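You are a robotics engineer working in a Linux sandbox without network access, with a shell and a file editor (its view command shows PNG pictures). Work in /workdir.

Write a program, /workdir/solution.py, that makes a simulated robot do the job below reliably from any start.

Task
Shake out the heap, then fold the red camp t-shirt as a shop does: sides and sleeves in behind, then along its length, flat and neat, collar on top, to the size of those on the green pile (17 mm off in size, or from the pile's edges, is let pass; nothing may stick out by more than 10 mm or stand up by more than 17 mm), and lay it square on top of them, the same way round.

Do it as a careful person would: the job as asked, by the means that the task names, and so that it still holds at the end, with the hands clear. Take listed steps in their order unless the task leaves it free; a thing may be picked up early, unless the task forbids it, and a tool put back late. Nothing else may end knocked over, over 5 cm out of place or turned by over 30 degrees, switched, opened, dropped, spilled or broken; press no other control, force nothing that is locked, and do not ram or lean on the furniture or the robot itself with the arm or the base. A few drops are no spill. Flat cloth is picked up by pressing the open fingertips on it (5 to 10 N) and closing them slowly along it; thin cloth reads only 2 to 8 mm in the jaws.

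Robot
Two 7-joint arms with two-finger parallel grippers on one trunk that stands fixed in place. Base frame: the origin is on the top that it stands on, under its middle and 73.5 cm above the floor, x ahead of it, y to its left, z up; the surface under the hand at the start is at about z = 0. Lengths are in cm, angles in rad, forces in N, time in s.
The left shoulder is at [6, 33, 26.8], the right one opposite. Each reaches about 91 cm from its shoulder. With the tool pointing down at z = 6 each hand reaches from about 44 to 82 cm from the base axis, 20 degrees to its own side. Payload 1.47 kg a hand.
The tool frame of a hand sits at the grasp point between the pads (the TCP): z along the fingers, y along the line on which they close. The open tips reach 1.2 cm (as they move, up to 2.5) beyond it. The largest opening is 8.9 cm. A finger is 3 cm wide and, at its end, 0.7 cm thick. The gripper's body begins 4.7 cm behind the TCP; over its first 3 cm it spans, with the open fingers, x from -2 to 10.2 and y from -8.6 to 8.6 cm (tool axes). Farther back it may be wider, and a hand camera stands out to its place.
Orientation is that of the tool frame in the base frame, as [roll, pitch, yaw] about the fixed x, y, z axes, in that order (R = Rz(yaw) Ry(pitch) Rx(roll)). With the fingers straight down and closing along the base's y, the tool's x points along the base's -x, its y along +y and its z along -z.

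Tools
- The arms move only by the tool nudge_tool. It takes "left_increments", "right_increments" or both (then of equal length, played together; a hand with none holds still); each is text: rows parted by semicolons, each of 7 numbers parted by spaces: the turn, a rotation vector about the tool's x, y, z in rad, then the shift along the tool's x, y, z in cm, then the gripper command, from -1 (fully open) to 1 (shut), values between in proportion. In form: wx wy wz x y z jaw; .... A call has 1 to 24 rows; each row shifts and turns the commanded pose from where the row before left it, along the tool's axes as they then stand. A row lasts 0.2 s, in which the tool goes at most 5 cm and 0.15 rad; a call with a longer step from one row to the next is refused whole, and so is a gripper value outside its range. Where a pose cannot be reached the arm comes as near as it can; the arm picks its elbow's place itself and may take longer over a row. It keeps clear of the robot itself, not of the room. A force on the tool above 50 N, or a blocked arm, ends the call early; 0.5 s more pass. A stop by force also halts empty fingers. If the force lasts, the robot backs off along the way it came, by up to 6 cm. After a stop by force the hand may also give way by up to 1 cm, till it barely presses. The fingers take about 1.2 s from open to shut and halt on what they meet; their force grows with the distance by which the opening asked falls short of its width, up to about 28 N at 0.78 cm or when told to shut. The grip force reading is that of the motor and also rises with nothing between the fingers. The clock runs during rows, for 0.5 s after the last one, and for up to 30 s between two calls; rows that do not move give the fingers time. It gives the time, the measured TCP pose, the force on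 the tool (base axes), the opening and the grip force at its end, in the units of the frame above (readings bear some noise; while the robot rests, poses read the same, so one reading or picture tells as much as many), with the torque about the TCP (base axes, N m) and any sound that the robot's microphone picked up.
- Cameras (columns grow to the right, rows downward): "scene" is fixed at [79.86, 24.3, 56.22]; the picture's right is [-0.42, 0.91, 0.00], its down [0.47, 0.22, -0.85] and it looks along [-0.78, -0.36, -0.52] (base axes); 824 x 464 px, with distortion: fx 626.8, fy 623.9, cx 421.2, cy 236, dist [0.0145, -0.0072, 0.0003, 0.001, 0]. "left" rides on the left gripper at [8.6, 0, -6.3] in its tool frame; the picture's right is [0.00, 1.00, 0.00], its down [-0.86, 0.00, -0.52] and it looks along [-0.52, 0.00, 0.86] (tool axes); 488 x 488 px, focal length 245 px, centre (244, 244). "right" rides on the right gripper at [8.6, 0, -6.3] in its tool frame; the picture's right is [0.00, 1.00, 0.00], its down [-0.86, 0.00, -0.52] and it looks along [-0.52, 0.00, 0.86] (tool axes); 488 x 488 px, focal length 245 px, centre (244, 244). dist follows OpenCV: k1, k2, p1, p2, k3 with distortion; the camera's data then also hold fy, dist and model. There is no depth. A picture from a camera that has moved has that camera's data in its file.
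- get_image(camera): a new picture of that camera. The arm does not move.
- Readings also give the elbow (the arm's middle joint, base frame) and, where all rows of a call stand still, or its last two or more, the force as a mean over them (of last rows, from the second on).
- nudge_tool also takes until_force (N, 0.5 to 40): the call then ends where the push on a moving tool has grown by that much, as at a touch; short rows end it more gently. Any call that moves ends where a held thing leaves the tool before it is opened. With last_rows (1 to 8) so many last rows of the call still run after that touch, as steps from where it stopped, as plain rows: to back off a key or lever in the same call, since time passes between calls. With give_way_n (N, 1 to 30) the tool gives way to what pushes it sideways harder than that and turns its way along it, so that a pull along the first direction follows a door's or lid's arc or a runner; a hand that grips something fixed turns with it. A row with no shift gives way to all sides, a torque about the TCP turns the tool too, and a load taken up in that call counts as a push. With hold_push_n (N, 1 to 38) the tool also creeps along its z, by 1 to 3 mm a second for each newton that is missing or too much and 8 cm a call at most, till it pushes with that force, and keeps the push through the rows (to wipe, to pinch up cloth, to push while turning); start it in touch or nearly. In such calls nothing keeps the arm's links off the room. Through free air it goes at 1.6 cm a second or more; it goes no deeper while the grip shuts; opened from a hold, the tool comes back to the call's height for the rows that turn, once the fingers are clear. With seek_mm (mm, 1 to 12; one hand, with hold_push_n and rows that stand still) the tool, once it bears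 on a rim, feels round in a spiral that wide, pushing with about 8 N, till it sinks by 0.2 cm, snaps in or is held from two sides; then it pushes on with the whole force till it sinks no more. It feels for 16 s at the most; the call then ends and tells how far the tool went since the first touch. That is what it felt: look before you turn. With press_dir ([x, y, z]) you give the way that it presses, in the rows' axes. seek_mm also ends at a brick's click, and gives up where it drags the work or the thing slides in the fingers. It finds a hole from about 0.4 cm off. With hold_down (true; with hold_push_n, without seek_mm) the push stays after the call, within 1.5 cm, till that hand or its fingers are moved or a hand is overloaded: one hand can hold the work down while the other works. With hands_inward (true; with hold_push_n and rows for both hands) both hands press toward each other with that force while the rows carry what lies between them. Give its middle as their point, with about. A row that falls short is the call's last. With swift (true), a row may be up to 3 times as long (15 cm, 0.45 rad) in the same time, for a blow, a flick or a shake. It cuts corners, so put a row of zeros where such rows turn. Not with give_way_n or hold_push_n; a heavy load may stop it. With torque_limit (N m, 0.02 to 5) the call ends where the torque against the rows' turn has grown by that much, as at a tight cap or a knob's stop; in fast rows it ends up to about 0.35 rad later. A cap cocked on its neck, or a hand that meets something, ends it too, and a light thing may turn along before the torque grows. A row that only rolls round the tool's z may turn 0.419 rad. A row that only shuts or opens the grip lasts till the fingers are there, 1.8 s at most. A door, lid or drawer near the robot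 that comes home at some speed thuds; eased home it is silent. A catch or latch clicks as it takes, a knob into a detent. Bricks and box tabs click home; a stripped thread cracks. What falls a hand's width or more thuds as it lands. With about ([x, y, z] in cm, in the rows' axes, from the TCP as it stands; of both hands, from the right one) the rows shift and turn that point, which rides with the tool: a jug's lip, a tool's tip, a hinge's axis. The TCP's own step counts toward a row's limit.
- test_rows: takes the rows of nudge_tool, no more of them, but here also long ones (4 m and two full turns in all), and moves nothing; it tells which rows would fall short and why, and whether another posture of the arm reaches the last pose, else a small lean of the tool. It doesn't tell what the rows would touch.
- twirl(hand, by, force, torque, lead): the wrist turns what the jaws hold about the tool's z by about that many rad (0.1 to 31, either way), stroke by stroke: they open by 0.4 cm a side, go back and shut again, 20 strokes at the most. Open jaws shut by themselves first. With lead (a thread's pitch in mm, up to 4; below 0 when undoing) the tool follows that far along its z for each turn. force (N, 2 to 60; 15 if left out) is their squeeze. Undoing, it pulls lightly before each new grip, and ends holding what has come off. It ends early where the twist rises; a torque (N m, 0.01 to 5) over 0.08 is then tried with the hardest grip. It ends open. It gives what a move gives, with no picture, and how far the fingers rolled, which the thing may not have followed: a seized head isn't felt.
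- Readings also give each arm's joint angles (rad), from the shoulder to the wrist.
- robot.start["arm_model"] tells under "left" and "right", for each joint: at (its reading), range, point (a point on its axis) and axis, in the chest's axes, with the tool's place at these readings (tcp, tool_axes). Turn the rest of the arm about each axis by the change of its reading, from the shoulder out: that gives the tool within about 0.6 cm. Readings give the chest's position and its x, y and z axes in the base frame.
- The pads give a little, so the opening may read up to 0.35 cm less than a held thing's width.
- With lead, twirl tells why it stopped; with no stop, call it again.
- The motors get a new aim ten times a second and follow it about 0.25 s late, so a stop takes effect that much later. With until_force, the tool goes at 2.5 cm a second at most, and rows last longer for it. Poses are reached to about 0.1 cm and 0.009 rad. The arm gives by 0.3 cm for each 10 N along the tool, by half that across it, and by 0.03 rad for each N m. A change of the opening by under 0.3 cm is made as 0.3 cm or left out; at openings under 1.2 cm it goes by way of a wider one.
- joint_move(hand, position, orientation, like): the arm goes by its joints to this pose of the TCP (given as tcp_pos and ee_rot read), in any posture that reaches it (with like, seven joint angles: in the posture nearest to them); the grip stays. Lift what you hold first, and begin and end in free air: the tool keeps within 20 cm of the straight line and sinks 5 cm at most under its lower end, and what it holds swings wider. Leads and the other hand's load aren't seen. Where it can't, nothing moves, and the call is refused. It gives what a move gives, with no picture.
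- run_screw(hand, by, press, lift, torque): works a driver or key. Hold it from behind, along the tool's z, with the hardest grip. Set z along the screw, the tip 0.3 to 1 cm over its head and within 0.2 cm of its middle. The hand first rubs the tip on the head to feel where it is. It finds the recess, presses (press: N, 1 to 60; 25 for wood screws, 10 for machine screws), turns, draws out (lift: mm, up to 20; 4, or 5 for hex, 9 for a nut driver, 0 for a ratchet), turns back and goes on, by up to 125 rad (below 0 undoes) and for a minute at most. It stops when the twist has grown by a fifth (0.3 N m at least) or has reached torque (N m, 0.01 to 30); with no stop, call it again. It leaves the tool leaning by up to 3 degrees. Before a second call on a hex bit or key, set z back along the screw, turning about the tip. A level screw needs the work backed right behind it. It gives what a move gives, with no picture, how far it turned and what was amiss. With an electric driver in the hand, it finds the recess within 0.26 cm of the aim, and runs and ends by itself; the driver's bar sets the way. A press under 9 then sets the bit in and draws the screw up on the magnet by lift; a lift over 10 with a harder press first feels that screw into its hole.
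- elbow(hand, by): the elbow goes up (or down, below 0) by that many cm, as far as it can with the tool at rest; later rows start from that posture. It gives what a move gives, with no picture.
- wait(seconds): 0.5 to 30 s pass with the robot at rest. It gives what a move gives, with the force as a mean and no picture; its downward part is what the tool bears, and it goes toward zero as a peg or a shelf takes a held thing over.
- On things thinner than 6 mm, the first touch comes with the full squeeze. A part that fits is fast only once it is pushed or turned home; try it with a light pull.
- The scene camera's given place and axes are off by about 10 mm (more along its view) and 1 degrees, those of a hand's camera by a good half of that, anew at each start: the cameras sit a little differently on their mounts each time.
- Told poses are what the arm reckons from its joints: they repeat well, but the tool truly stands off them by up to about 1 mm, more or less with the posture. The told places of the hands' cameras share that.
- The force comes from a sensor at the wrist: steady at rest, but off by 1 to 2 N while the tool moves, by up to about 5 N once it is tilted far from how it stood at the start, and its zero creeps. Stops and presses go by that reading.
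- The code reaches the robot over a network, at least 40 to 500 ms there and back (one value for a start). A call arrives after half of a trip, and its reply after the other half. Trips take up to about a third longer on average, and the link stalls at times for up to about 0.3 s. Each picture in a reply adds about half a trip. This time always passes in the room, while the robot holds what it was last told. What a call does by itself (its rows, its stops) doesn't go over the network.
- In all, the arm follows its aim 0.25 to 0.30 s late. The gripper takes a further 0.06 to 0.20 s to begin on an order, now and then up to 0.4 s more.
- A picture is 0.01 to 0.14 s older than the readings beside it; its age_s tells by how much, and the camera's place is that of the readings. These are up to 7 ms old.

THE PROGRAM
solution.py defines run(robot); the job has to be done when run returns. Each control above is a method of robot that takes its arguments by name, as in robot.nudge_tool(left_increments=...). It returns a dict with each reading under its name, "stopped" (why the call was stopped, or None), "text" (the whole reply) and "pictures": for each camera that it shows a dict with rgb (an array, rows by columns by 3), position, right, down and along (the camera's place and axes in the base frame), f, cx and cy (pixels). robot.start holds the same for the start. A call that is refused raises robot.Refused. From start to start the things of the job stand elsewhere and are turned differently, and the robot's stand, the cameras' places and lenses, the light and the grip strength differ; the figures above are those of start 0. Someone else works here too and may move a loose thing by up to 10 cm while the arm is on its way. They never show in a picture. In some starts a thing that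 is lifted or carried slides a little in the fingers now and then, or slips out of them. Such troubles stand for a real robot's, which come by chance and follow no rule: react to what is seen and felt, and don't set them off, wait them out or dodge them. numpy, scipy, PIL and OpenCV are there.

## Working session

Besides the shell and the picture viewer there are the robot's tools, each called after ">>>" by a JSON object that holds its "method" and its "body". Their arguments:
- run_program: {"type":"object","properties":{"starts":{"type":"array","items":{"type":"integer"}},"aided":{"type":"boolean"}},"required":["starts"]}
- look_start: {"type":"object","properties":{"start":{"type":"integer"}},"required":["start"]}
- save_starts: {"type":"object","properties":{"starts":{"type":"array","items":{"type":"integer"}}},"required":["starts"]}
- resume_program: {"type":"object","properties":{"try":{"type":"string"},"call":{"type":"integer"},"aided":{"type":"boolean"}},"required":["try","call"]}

Start 0 reads:
t: 0.0
left_tcp_pos: [41.56, 20.34, 26.08]
left_ee_rot: [3.142, 0.0, -3.141]
left_wrist_force: [0.0, 0.0, 0.0]
left_moment: [0.0, -0.01, 0.0]
left_finger_gap: 8.9
left_gripper_force: 0.1
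left_joint angles: [0.658, -0.346, -0.279, 2.279, -0.101, 1.196, -2.71]
left_elbow: [2.8, 37.29, 56.11]
right_tcp_pos: [37.45, -11.38, 35.55]
right_ee_rot: [-3.14, -0.002, 3.142]
right_wrist_force: [0.0, 0.0, 0.0]
right_moment: [0.01, 0.0, 0.0]
right_finger_gap: 8.9
right_gripper_force: 0.1
right_joint angles: [0.853, -0.33, -0.204, 2.0, -0.066, 1.466, -2.475]
right_elbow: [3.81, -37.21, 56.2]
chest position: [-0.01, 0.0, 26.79]
chest axes: [[1.0, 0.0, 0.0], [0.0, 1.0, 0.0], [0.0, 0.0, 1.0]]
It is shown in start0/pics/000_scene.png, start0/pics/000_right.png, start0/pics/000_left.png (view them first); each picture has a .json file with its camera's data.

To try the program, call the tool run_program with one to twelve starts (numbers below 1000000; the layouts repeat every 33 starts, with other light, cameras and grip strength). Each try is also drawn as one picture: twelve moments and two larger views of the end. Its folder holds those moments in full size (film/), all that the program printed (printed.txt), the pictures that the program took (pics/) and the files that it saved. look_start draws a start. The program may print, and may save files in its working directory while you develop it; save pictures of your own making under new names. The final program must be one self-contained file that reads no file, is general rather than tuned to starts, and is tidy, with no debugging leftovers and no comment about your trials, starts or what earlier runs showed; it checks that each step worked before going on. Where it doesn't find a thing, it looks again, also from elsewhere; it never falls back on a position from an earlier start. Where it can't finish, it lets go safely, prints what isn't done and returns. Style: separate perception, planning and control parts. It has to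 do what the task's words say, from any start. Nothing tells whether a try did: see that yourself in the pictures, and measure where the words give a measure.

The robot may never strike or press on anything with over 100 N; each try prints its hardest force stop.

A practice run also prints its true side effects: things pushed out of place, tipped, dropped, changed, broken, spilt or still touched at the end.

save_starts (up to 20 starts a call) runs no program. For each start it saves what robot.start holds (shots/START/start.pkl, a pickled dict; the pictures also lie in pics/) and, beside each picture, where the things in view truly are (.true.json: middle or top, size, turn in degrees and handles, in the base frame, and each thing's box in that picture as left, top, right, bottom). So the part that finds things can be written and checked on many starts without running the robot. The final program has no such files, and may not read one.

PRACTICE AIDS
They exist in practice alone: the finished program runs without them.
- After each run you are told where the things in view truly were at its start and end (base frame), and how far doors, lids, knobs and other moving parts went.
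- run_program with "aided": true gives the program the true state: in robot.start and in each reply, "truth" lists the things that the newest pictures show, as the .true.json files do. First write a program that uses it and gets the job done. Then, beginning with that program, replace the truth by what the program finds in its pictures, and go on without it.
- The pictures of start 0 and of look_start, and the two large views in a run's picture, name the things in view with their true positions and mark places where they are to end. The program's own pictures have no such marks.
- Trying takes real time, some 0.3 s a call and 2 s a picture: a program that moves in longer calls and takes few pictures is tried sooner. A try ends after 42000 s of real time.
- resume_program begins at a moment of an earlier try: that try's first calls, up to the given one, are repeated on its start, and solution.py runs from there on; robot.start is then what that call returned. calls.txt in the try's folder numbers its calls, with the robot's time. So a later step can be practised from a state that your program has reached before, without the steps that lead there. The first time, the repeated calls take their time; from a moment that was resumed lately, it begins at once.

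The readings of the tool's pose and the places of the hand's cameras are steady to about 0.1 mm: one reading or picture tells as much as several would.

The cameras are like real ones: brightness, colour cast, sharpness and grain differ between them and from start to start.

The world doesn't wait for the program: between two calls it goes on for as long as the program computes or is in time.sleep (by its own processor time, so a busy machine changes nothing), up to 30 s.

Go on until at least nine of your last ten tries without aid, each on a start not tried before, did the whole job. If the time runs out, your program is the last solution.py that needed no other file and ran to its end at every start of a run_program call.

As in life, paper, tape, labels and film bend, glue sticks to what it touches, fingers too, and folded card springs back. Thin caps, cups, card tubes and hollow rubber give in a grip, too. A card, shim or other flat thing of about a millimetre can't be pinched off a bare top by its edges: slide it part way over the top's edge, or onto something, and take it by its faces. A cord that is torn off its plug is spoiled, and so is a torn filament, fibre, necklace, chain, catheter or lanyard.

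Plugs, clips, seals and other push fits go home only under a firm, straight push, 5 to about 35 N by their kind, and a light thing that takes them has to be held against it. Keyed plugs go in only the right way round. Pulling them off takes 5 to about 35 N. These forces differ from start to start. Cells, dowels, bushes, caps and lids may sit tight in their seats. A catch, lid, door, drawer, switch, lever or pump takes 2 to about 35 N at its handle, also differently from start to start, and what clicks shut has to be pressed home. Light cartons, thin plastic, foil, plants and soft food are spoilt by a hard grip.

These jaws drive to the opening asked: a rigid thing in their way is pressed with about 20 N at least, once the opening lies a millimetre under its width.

```bash
cd /workdir && ls -laR . | head -50 && cat start0/pics/*.json && nproc && free -g && python3 -c "import cv2, numpy, scipy, sys; print(cv2.__version__, numpy.__version__, scipy.__version__, sys.version)"
```

```text
.:
total 16
drwxr-xr-x  4 agent agent 4096 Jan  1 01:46 .
drwxr-xr-x 22 root  root  4096 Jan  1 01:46 ..
drwxr-xr-x  2 agent agent 4096 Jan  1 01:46 pics
drwxr-xr-x  3 agent agent 4096 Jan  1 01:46 start0

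./pics:
total 8
drwxr-xr-x 2 agent agent 4096 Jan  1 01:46 .
drwxr-xr-x 4 agent agent 4096 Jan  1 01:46 ..

./start0:
total 12
drwxr-xr-x 3 agent agent 4096 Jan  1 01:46 .
drwxr-xr-x 4 agent agent 4096 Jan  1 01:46 ..
drwxr-xr-x 2 agent agent 4096 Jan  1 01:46 pics

./start0/pics:
total 1152
drwxr-xr-x 2 agent agent   4096 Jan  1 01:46 .
drwxr-xr-x 3 agent agent   4096 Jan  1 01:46 ..
-rw-r--r-- 1 agent agent    192 Jan  1  1970 000_left.json
-rw-r--r-- 1 agent agent 309416 Jan  1  1970 000_left.png
-rw-r--r-- 1 agent agent    193 Jan  1  1970 000_right.json
-rw-r--r-- 1 agent agent 326552 Jan  1  1970 000_right.png
-rw-r--r-- 1 agent agent    269 Jan  1  1970 000_scene.json
-rw-r--r-- 1 agent agent 519519 Jan  1  1970 000_scene.png
{"position": [32.94, 20.38, 32.33], "right": [-0.0011, 1.0, 0.0016], "down": [0.8559, 0.0001, 0.5172], "along": [0.5172, 0.0019, -0.8559], "f": 244.8, "cx": 244.0, "cy": 244.0, "age_s": 0.032}{"position": [28.87, -11.33, 41.93], "right": [-0.0012, 1.0, 0.0006], "down": [0.8567, 0.0008, 0.5158], "along": [0.5158, 0.0011, -0.8568], "f": 244.8, "cx": 244.0, "cy": 244.0, "age_s": 0.024}{"position": [79.86, 24.3, 56.22], "right": [-0.416, 0.9094, 0.0], "down": [0.473, 0.2163, -0.8541], "along": [-0.7767, -0.3553, -0.5201], "f": 626.8, "cx": 421.2, "cy": 236.0, "fy": 623.9, "dist": [0.0145, -0.0072, 0.0003, 0.001, 0], "model": "radial", "age_s": 0.024}2
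               total        used        free      shared  buff/cache   available
Mem:               3           0           3           0           0           3
Swap:              0           0           0
4.12.0 2.3.5 1.16.1 3.13.15 (main, Aug  5 2026, 12:25:43) [GCC 15.3.0]
```

View /workdir/start0/pics/000_scene.png

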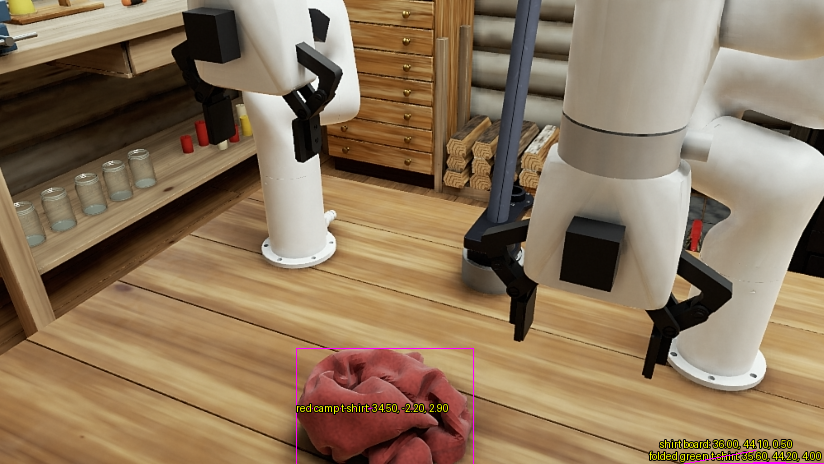

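View /workdir/start0/pics/000_left.png

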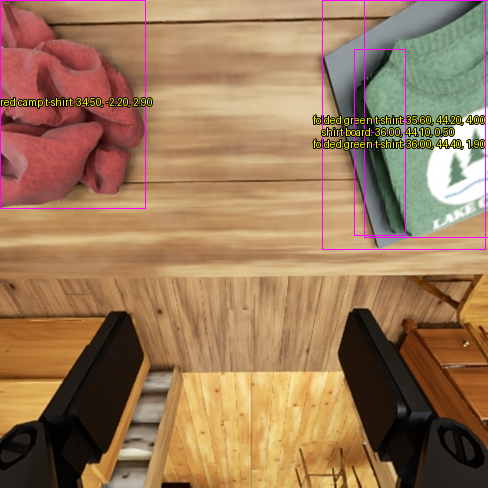

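View /workdir/start0/pics/000_right.png

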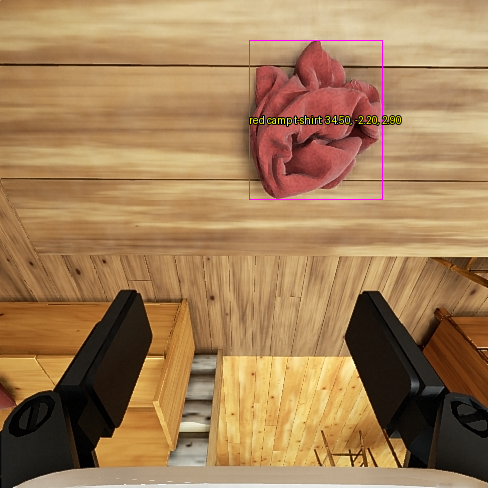

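>>> {"method": "save_starts", "body": {"starts": [0,1,2,3,4,5,6,7,8,9,10,11,12,13,14,15,16,17,18,19]}}

```text
shots/0: start.pkl, pics/000_scene.true.json, pics/000_right.true.json, pics/000_left.true.json
shots/1: start.pkl, pics/000_scene.true.json, pics/000_right.true.json, pics/000_left.true.json
shots/2: start.pkl, pics/000_scene.true.json, pics/000_right.true.json, pics/000_left.true.json
shots/3: start.pkl, pics/000_scene.true.json, pics/000_right.true.json, pics/000_left.true.json
shots/4: start.pkl, pics/000_scene.true.json, pics/000_right.true.json, pics/000_left.true.json
shots/5: start.pkl, pics/000_scene.true.json, pics/000_right.true.json, pics/000_left.true.json
shots/6: start.pkl, pics/000_scene.true.json, pics/000_right.true.json, pics/000_left.true.json
shots/7: start.pkl, pics/000_scene.true.json, pics/000_right.true.json, pics/000_left.true.json
shots/8: start.pkl, pics/000_scene.true.json, pics/000_right.true.json, pics/000_left.true.json
shots/9: start.pkl, pics/000_scene.true.json, pics/000_right.true.json, pics/000_left.true.json
shots/10: start.pkl, pics/000_scene.true.json, pics/000_right.true.json, pics/000_left.true.json
shots/11: start.pkl, pics/000_scene.true.json, pics/000_right.true.json, pics/000_left.true.json
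shots/12: start.pkl, pics/000_scene.true.json, pics/000_right.true.json, pics/000_left.true.json
shots/13: start.pkl, pics/000_scene.true.json, pics/000_right.true.json, pics/000_left.true.json
shots/14: start.pkl, pics/000_scene.true.json, pics/000_right.true.json, pics/000_left.true.json
shots/15: start.pkl, pics/000_scene.true.json, pics/000_right.true.json, pics/000_left.true.json
shots/16: start.pkl, pics/000_scene.true.json, pics/000_right.true.json, pics/000_left.true.json
shots/17: start.pkl, pics/000_scene.true.json, pics/000_right.true.json, pics/000_left.true.json
shots/18: start.pkl, pics/000_scene.true.json, pics/000_right.true.json, pics/000_left.true.json
shots/19: start.pkl, pics/000_scene.true.json, pics/000_right.true.json, pics/000_left.true.json
```

>>> {"method": "look_start", "body": {"start": 1}}

```text
t: 0.0
left_tcp_pos: [35.82, 15.97, 32.48]
left_ee_rot: [-3.142, 0.002, -3.141]
left_wrist_force: [-0.1, -0.1, 0.0]
left_moment: [0.02, -0.01, 0.0]
left_finger_gap: 8.88
left_gripper_force: 0.0
left_joint angles: [0.934, -0.494, -0.321, 2.201, -0.154, 1.412, -2.468]
left_elbow: [1.68, 41.62, 55.0]
right_tcp_pos: [35.73, -15.97, 33.57]
right_ee_rot: [-3.142, 0.0, -3.142]
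right_wrist_force: [0.0, -0.1, 0.0]
right_moment: [0.01, 0.0, -0.01]
right_finger_gap: 8.88
right_gripper_force: 0.1
right_joint angles: [1.033, -0.508, -0.389, 2.168, -0.188, 1.452, -2.431]
right_elbow: [2.6, -42.62, 54.78]
chest position: [0.0, -0.01, 26.8]
chest axes: [[1.0, 0.0, 0.0], [0.0, 1.0, 0.0], [0.0, 0.0, 1.0]]
pictures: runs/002_start1/pics/000_scene.png, runs/002_start1/pics/000_right.png, runs/002_start1/pics/000_left.png
```

```bash
cd /workdir && cat shots/0/pics/000_left.true.json; echo; cat shots/0/pics/000_scene.true.json; echo; python3 -c "
import pickle
d=pickle.load(open('shots/0/start.pkl','rb'))
for k,v in d.items():
    if k=='pictures':
        for c,p in v.items(): print(c,{a:(b if a!='rgb' else b.shape) for a,b in p.items()})
    else: print(k,repr(v))
"; which gcc g++ cc clang; pip list 2>/dev/null
```

```text
{"time_s": 0.0, "things": [{"name": "red camp t-shirt", "centre": [34.5, -2.2, 2.9], "corners": [[29.0, 6.9, 1.3], [26.3, -9.9, 0.2], [41.7, -8.4, 5.6], [43.0, 3.8, 0.8]], "top_z": 9.2, "own_corners": [[28.7, -1.1, 0.1], [34.9, 0.4, 0.1], [41.2, 3.5, 0.2], [28.9, -7.2, 0.1]], "lies_open": 0.2, "neck": [40.3, -0.9, 1.7], "box": [0, 0, 145, 208]}, {"name": "folded green t-shirt", "centre": [35.6, 44.2, 4.0], "size": [18.9, 22.9, 2.1], "yaw": 118.0, "tilt": 0, "foot_top_z": [3.0, 5.1], "box": [364, 0, 488, 237]}, {"name": "folded green t-shirt", "centre": [36.0, 44.4, 1.9], "size": [18.9, 22.9, 2.1], "yaw": 115.0, "tilt": 0, "foot_top_z": [0.7, 3.1], "box": [354, 49, 405, 235]}, {"name": "shirt board", "centre": [36.0, 44.1, 0.5], "size": [21.0, 26.0, 0.9], "yaw": 117.0, "tilt": 0, "foot_top_z": [0.0, 0.9], "box": [322, 0, 485, 249]}]}
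{"time_s": 0.0, "things": [{"name": "red camp t-shirt", "centre": [34.5, -2.2, 2.9], "corners": [[29.0, 6.9, 1.3], [26.3, -9.9, 0.2], [41.7, -8.4, 5.6], [43.0, 3.8, 0.8]], "top_z": 9.2, "own_corners": [[28.7, -1.1, 0.1], [34.9, 0.4, 0.1], [41.2, 3.5, 0.2], [28.9, -7.2, 0.1]], "lies_open": 0.2, "neck": [40.3, -0.9, 1.7], "box": [296, 348, 473, 473]}, {"name": "folded green t-shirt", "centre": [35.6, 44.2, 4.0], "size": [18.9, 22.9, 2.1], "yaw": 118.0, "tilt": 0, "foot_top_z": [3.0, 5.1], "box": [720, 463, 850, 474]}, {"name": "folded green t-shirt", "centre": [36.0, 44.4, 1.9], "size": [18.9, 22.9, 2.1], "yaw": 115.0, "tilt": 0, "foot_top_z": [0.7, 3.1]}, {"name": "shirt board", "centre": [36.0, 44.1, 0.5], "size": [21.0, 26.0, 0.9], "yaw": 117.0, "tilt": 0, "foot_top_z": [0.0, 0.9], "box": [660, 468, 850, 474]}]}
stopped None
text 't: 0.0\nleft_tcp_pos: [41.56, 20.34, 26.08]\nleft_ee_rot: [3.142, 0.0, -3.141]\nleft_wrist_force: [0.0, 0.0, 0.0]\nleft_moment: [0.0, -0.01, 0.0]\nleft_finger_gap: 8.9\nleft_gripper_force: 0.1\nleft_joint angles: [0.658, -0.346, -0.279, 2.279, -0.101, 1.196, -2.71]\nleft_elbow: [2.8, 37.29, 56.11]\nright_tcp_pos: [37.45, -11.38, 35.55]\nright_ee_rot: [-3.14, -0.002, 3.142]\nright_wrist_force: [0.0, 0.0, 0.0]\nright_moment: [0.01, 0.0, 0.0]\nright_finger_gap: 8.9\nright_gripper_force: 0.1\nright_joint angles: [0.853, -0.33, -0.204, 2.0, -0.066, 1.466, -2.475]\nright_elbow: [3.81, -37.21, 56.2]\nchest position: [-0.01, 0.0, 26.79]\nchest axes: [[1.0, 0.0, 0.0], [0.0, 1.0, 0.0], [0.0, 0.0, 1.0]]'
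t 0.0
left_tcp_pos [41.56, 20.34, 26.08]
left_ee_rot [3.142, 0.0, -3.141]
left_wrist_force [0.0, 0.0, 0.0]
left_moment [0.0, -0.01, 0.0]
left_finger_gap 8.9
left_gripper_force 0.1
left_joint angles [0.658, -0.346, -0.279, 2.279, -0.101, 1.196, -2.71]
left_elbow [2.8, 37.29, 56.11]
right_tcp_pos [37.45, -11.38, 35.55]
right_ee_rot [-3.14, -0.002, 3.142]
right_wrist_force [0.0, 0.0, 0.0]
right_moment [0.01, 0.0, 0.0]
right_finger_gap 8.9
right_gripper_force 0.1
right_joint angles [0.853, -0.33, -0.204, 2.0, -0.066, 1.466, -2.475]
right_elbow [3.81, -37.21, 56.2]
chest position [-0.01, 0.0, 26.79]
chest axes [[1.0, 0.0, 0.0], [0.0, 1.0, 0.0], [0.0, 0.0, 1.0]]
scene {'position': array([79.86, 24.3 , 56.22]), 'right': array([-0.416 ,  0.9094,  0.    ]), 'down': array([ 0.473 ,  0.2163, -0.8541]), 'along': array([-0.7767, -0.3553, -0.5201]), 'f': 626.8, 'cx': 421.2, 'cy': 236.0, 'fy': 623.9, 'dist': array([ 0.0145, -0.0072,  0.0003,  0.001 ,  0.    ]), 'model': 'radial', 'age_s': 0.024, 'rgb': (464, 824, 3)}
right {'position': array([ 28.87, -11.33,  41.93]), 'right': array([-1.2e-03,  1.0e+00,  6.0e-04]), 'down': array([8.567e-01, 8.000e-04, 5.158e-01]), 'along': array([ 0.5158,  0.0011, -0.8568]), 'f': 244.8, 'cx': 244.0, 'cy': 244.0, 'age_s': 0.024, 'rgb': (488, 488, 3)}
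left {'position': array([32.94, 20.38, 32.33]), 'right': array([-0.0011,  1.    ,  0.0016]), 'down': array([8.559e-01, 1.000e-04, 5.172e-01]), 'along': array([ 0.5172,  0.0019, -0.8559]), 'f': 244.8, 'cx': 244.0, 'cy': 244.0, 'age_s': 0.032, 'rgb': (488, 488, 3)}
arm_model {'left': {'at': [0.65799, -0.34505, -0.27978, 2.2794, -0.10105, 1.1959, -2.71085], 'range': [[-3.05433, 3.05433], [-2.02458, 2.05949], [-3.05433, 3.05433], [-0.05236, 3.15905], [-3.05433, 3.05433], [-1.65806, 3.10669], [-3.05433, 3.05433]], 'point': [[6.0, 33.0, 0.0], [6.0, 33.0, 0.0], [-1.84, 39.06, 27.58], [2.8, 37.3, 29.28], [34.65, 23.52, 23.94], [34.65, 23.52, 23.94], [41.57, 20.35, 14.24]], 'axis': [[0.0, 0.0, -1.0], [0.6115, 0.7912, 0.0], [0.2676, -0.2068, -0.9411], [0.3821, 0.9194, -0.0934], [-0.8457, 0.3887, 0.3657], [0.4178, 0.9085, 0.0005], [-0.0007, -0.0003, 1.0]], 'slides': [False, False, False, False, False, False, False], 'tcp': [41.58, 20.35, -0.74], 'tool_axes': [[-1.0, 0.0003, -0.0007], [0.0003, 1.0, 0.0003], [0.0007, 0.0003, -1.0]]}, 'right': {'at': [0.85259, -0.32952, -0.2042, 2.0005, -0.06597, 1.4659, -2.47488], 'range': [[-3.05433, 3.05433], [-2.02458, 2.05949], [-3.05433, 3.05433], [-0.05236, 3.15905], [-3.05433, 3.05433], [-1.65806, 3.10669], [-3.05433, 3.05433]], 'point': [[6.0, -33.0, 0.0], [6.0, -33.0, 0.0], [-0.24, -40.14, 27.73], [3.76, -37.18, 29.39], [31.5, -16.03, 33.44], [31.5, -16.03, 33.44], [37.47, -11.34, 23.73]], 'axis': [[0.0, 0.0, 1.0], [-0.753, 0.658, 0.0], [-0.2129, -0.2437, 0.9462], [-0.611, 0.7889, 0.0656], [0.7818, 0.6144, -0.1062], [-0.6179, 0.7863, 0.0], [-0.0012, -0.0009, -1.0]], 'slides': [False, False, False, False, False, False, False], 'tcp': [37.45, -11.36, 8.75], 'tool_axes': [[-1.0, 0.0006, 0.0012], [0.0006, 1.0, -0.0009], [-0.0012, -0.0009, -1.0]]}}which: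 no gcc in (/usr/local/sbin:/usr/local/bin:/usr/sbin:/usr/bin:/sbin:/bin)
which: no g++ in (/usr/local/sbin:/usr/local/bin:/usr/sbin:/usr/bin:/sbin:/bin)
which: no cc in (/usr/local/sbin:/usr/local/bin:/usr/sbin:/usr/bin:/sbin:/bin)
which: no clang in (/usr/local/sbin:/usr/local/bin:/usr/sbin:/usr/bin:/sbin:/bin)
```

```bash
cd /workdir && mkdir -p dev && cat > dev/mont.py <<'E'
import cv2, numpy as np, sys
def mont(files, cols, w, out):
    ims=[]
    for f in files:
        im=cv2.imread(f) if isinstance(f,str) else f
        h=int(im.shape[0]*w/im.shape[1]); im=cv2.resize(im,(w,h),interpolation=cv2.INTER_AREA)
        if isinstance(f,str): cv2.putText(im,f[-28:],(3,12),0,0.4,(255,255,0),1)
        ims.append(im)
    H=max(i.shape[0] for i in ims)
    ims=[np.pad(i,((0,H-i.shape[0]),(0,0),(0,0))) for i in ims]
    while len(ims)%cols: ims.append(np.zeros_like(ims[0]))
    cv2.imwrite(out,np.vstack([np.hstack(ims[i:i+cols]) for i in range(0,len(ims),cols)]))
if __name__=='__main__':
    mont(sys.argv[4:],int(sys.argv[2]),int(sys.argv[3]),sys.argv[1])
E
python3 dev/mont.py dev/m.png 4 412 $(for i in $(seq 0 19); do echo shots/$i/pics/000_scene.png; done)
python3 dev/mont.py dev/m2.png 6 270 $(for i in $(seq 0 11); do echo shots/$i/pics/000_right.png shots/$i/pics/000_left.png; done)
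```

```text
(no output)
```

View /workdir/dev/m.png

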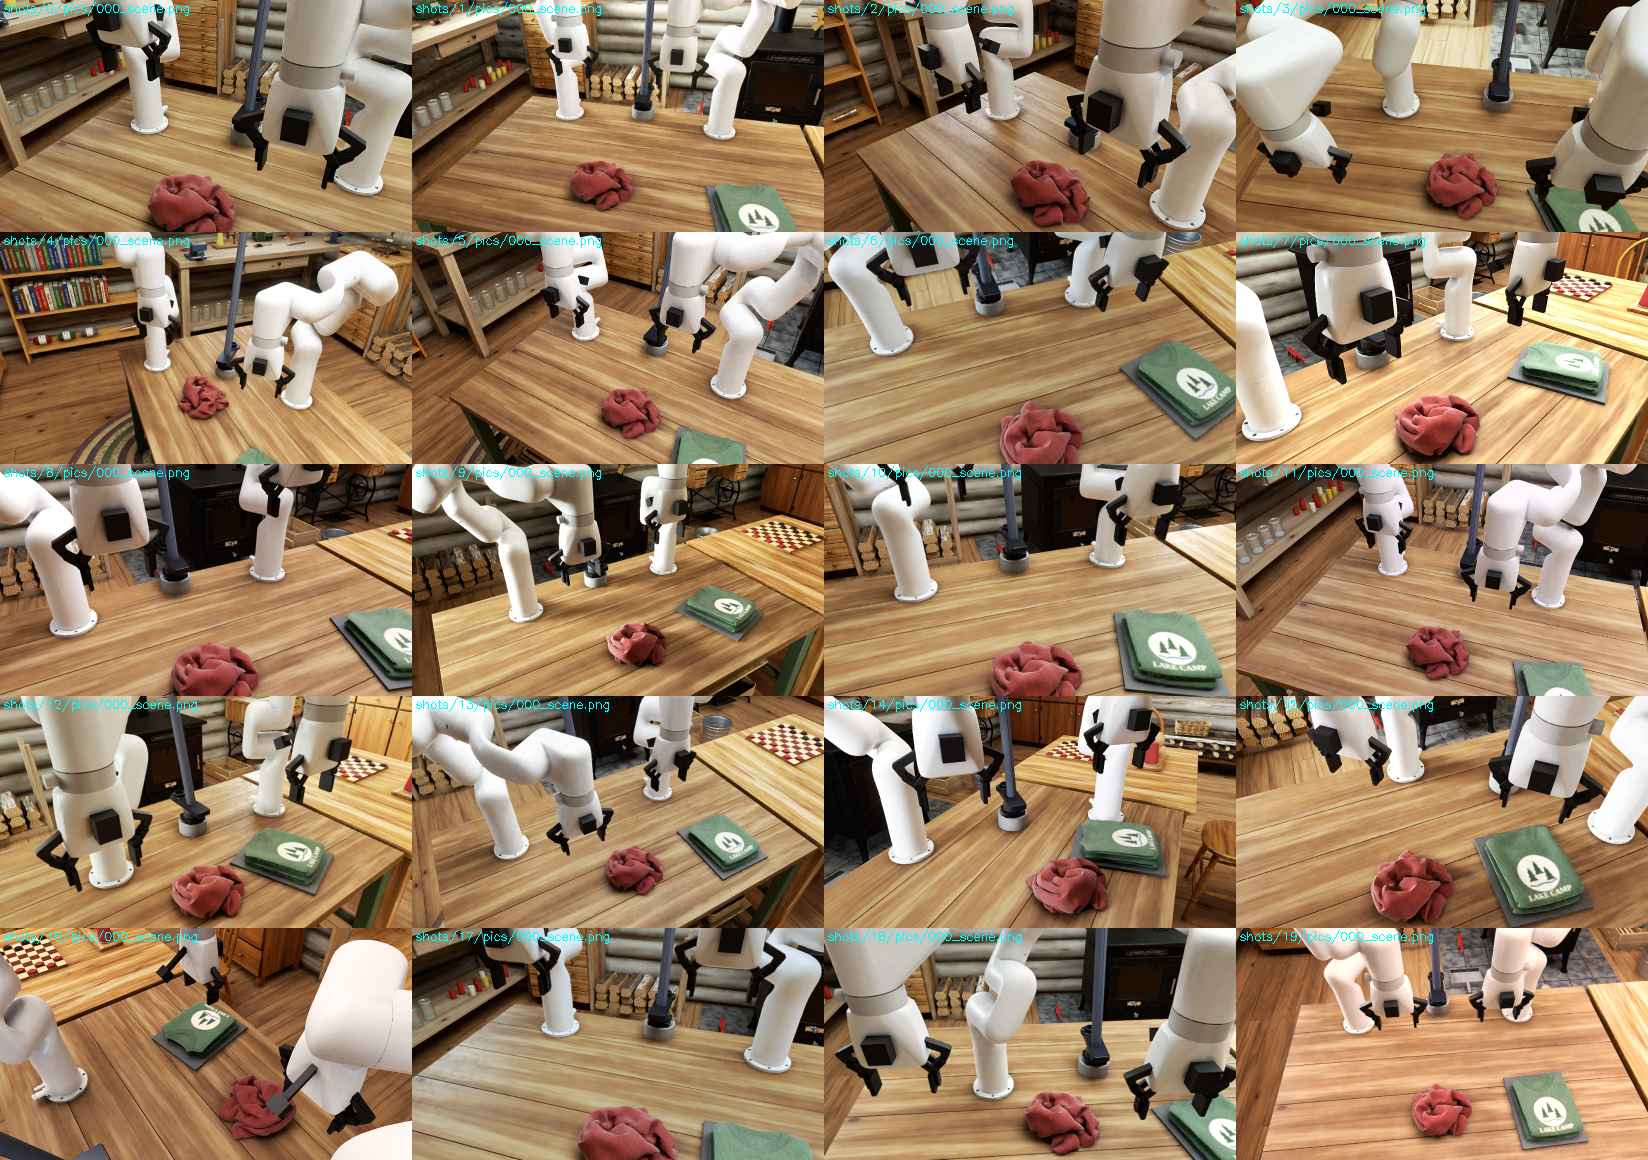

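View /workdir/dev/m2.png

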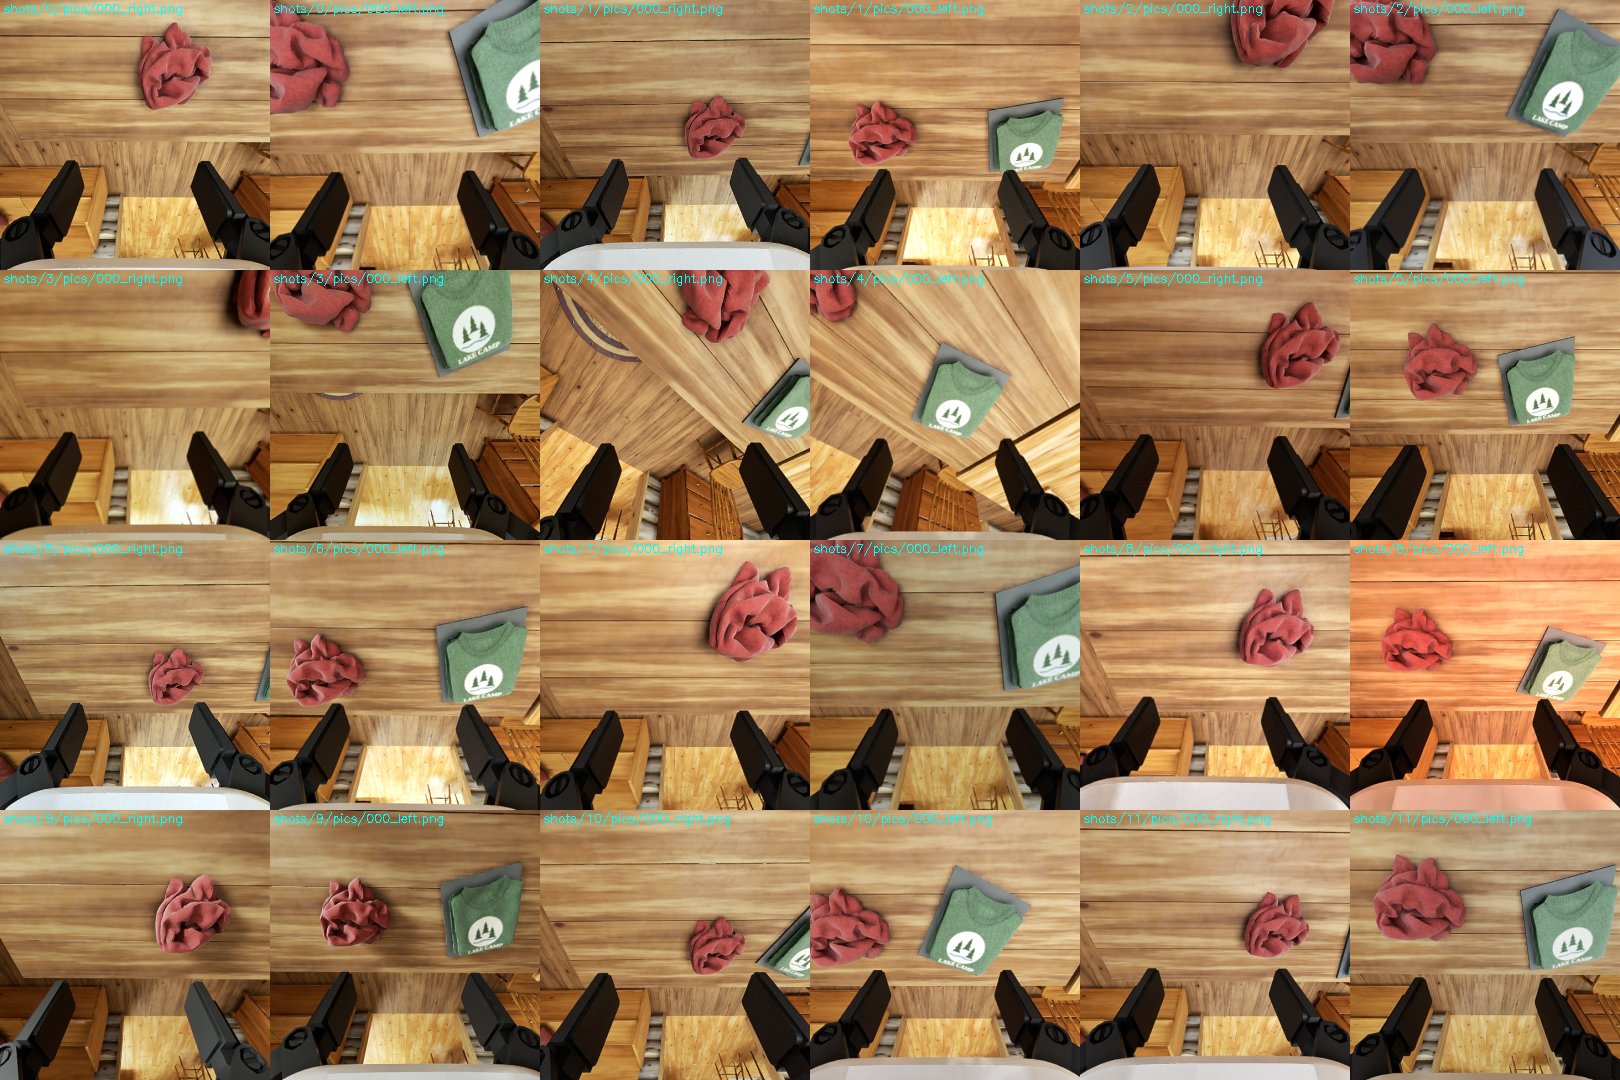

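>>> {"method": "save_starts", "body": {"starts": [20,21,22,23,24,25,26,27,28,29,30,31,32,33,34,37]}}

```text
shots/20: start.pkl, pics/000_scene.true.json, pics/000_right.true.json, pics/000_left.true.json
shots/21: start.pkl, pics/000_scene.true.json, pics/000_right.true.json, pics/000_left.true.json
shots/22: start.pkl, pics/000_scene.true.json, pics/000_right.true.json, pics/000_left.true.json
shots/23: start.pkl, pics/000_scene.true.json, pics/000_right.true.json, pics/000_left.true.json
shots/24: start.pkl, pics/000_scene.true.json, pics/000_right.true.json, pics/000_left.true.json
shots/25: start.pkl, pics/000_scene.true.json, pics/000_right.true.json, pics/000_left.true.json
shots/26: start.pkl, pics/000_scene.true.json, pics/000_right.true.json, pics/000_left.true.json
shots/27: start.pkl, pics/000_scene.true.json, pics/000_right.true.json, pics/000_left.true.json
shots/28: start.pkl, pics/000_scene.true.json, pics/000_right.true.json, pics/000_left.true.json
shots/29: start.pkl, pics/000_scene.true.json, pics/000_right.true.json, pics/000_left.true.json
shots/30: start.pkl, pics/000_scene.true.json, pics/000_right.true.json, pics/000_left.true.json
shots/31: start.pkl, pics/000_scene.true.json, pics/000_right.true.json, pics/000_left.true.json
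shots/32: start.pkl, pics/000_scene.true.json, pics/000_right.true.json, pics/000_left.true.json
shots/33: start.pkl, pics/000_scene.true.json, pics/000_right.true.json, pics/000_left.true.json
shots/34: start.pkl, pics/000_scene.true.json, pics/000_right.true.json, pics/000_left.true.json
shots/37: start.pkl, pics/000_scene.true.json, pics/000_right.true.json, pics/000_left.true.json
```

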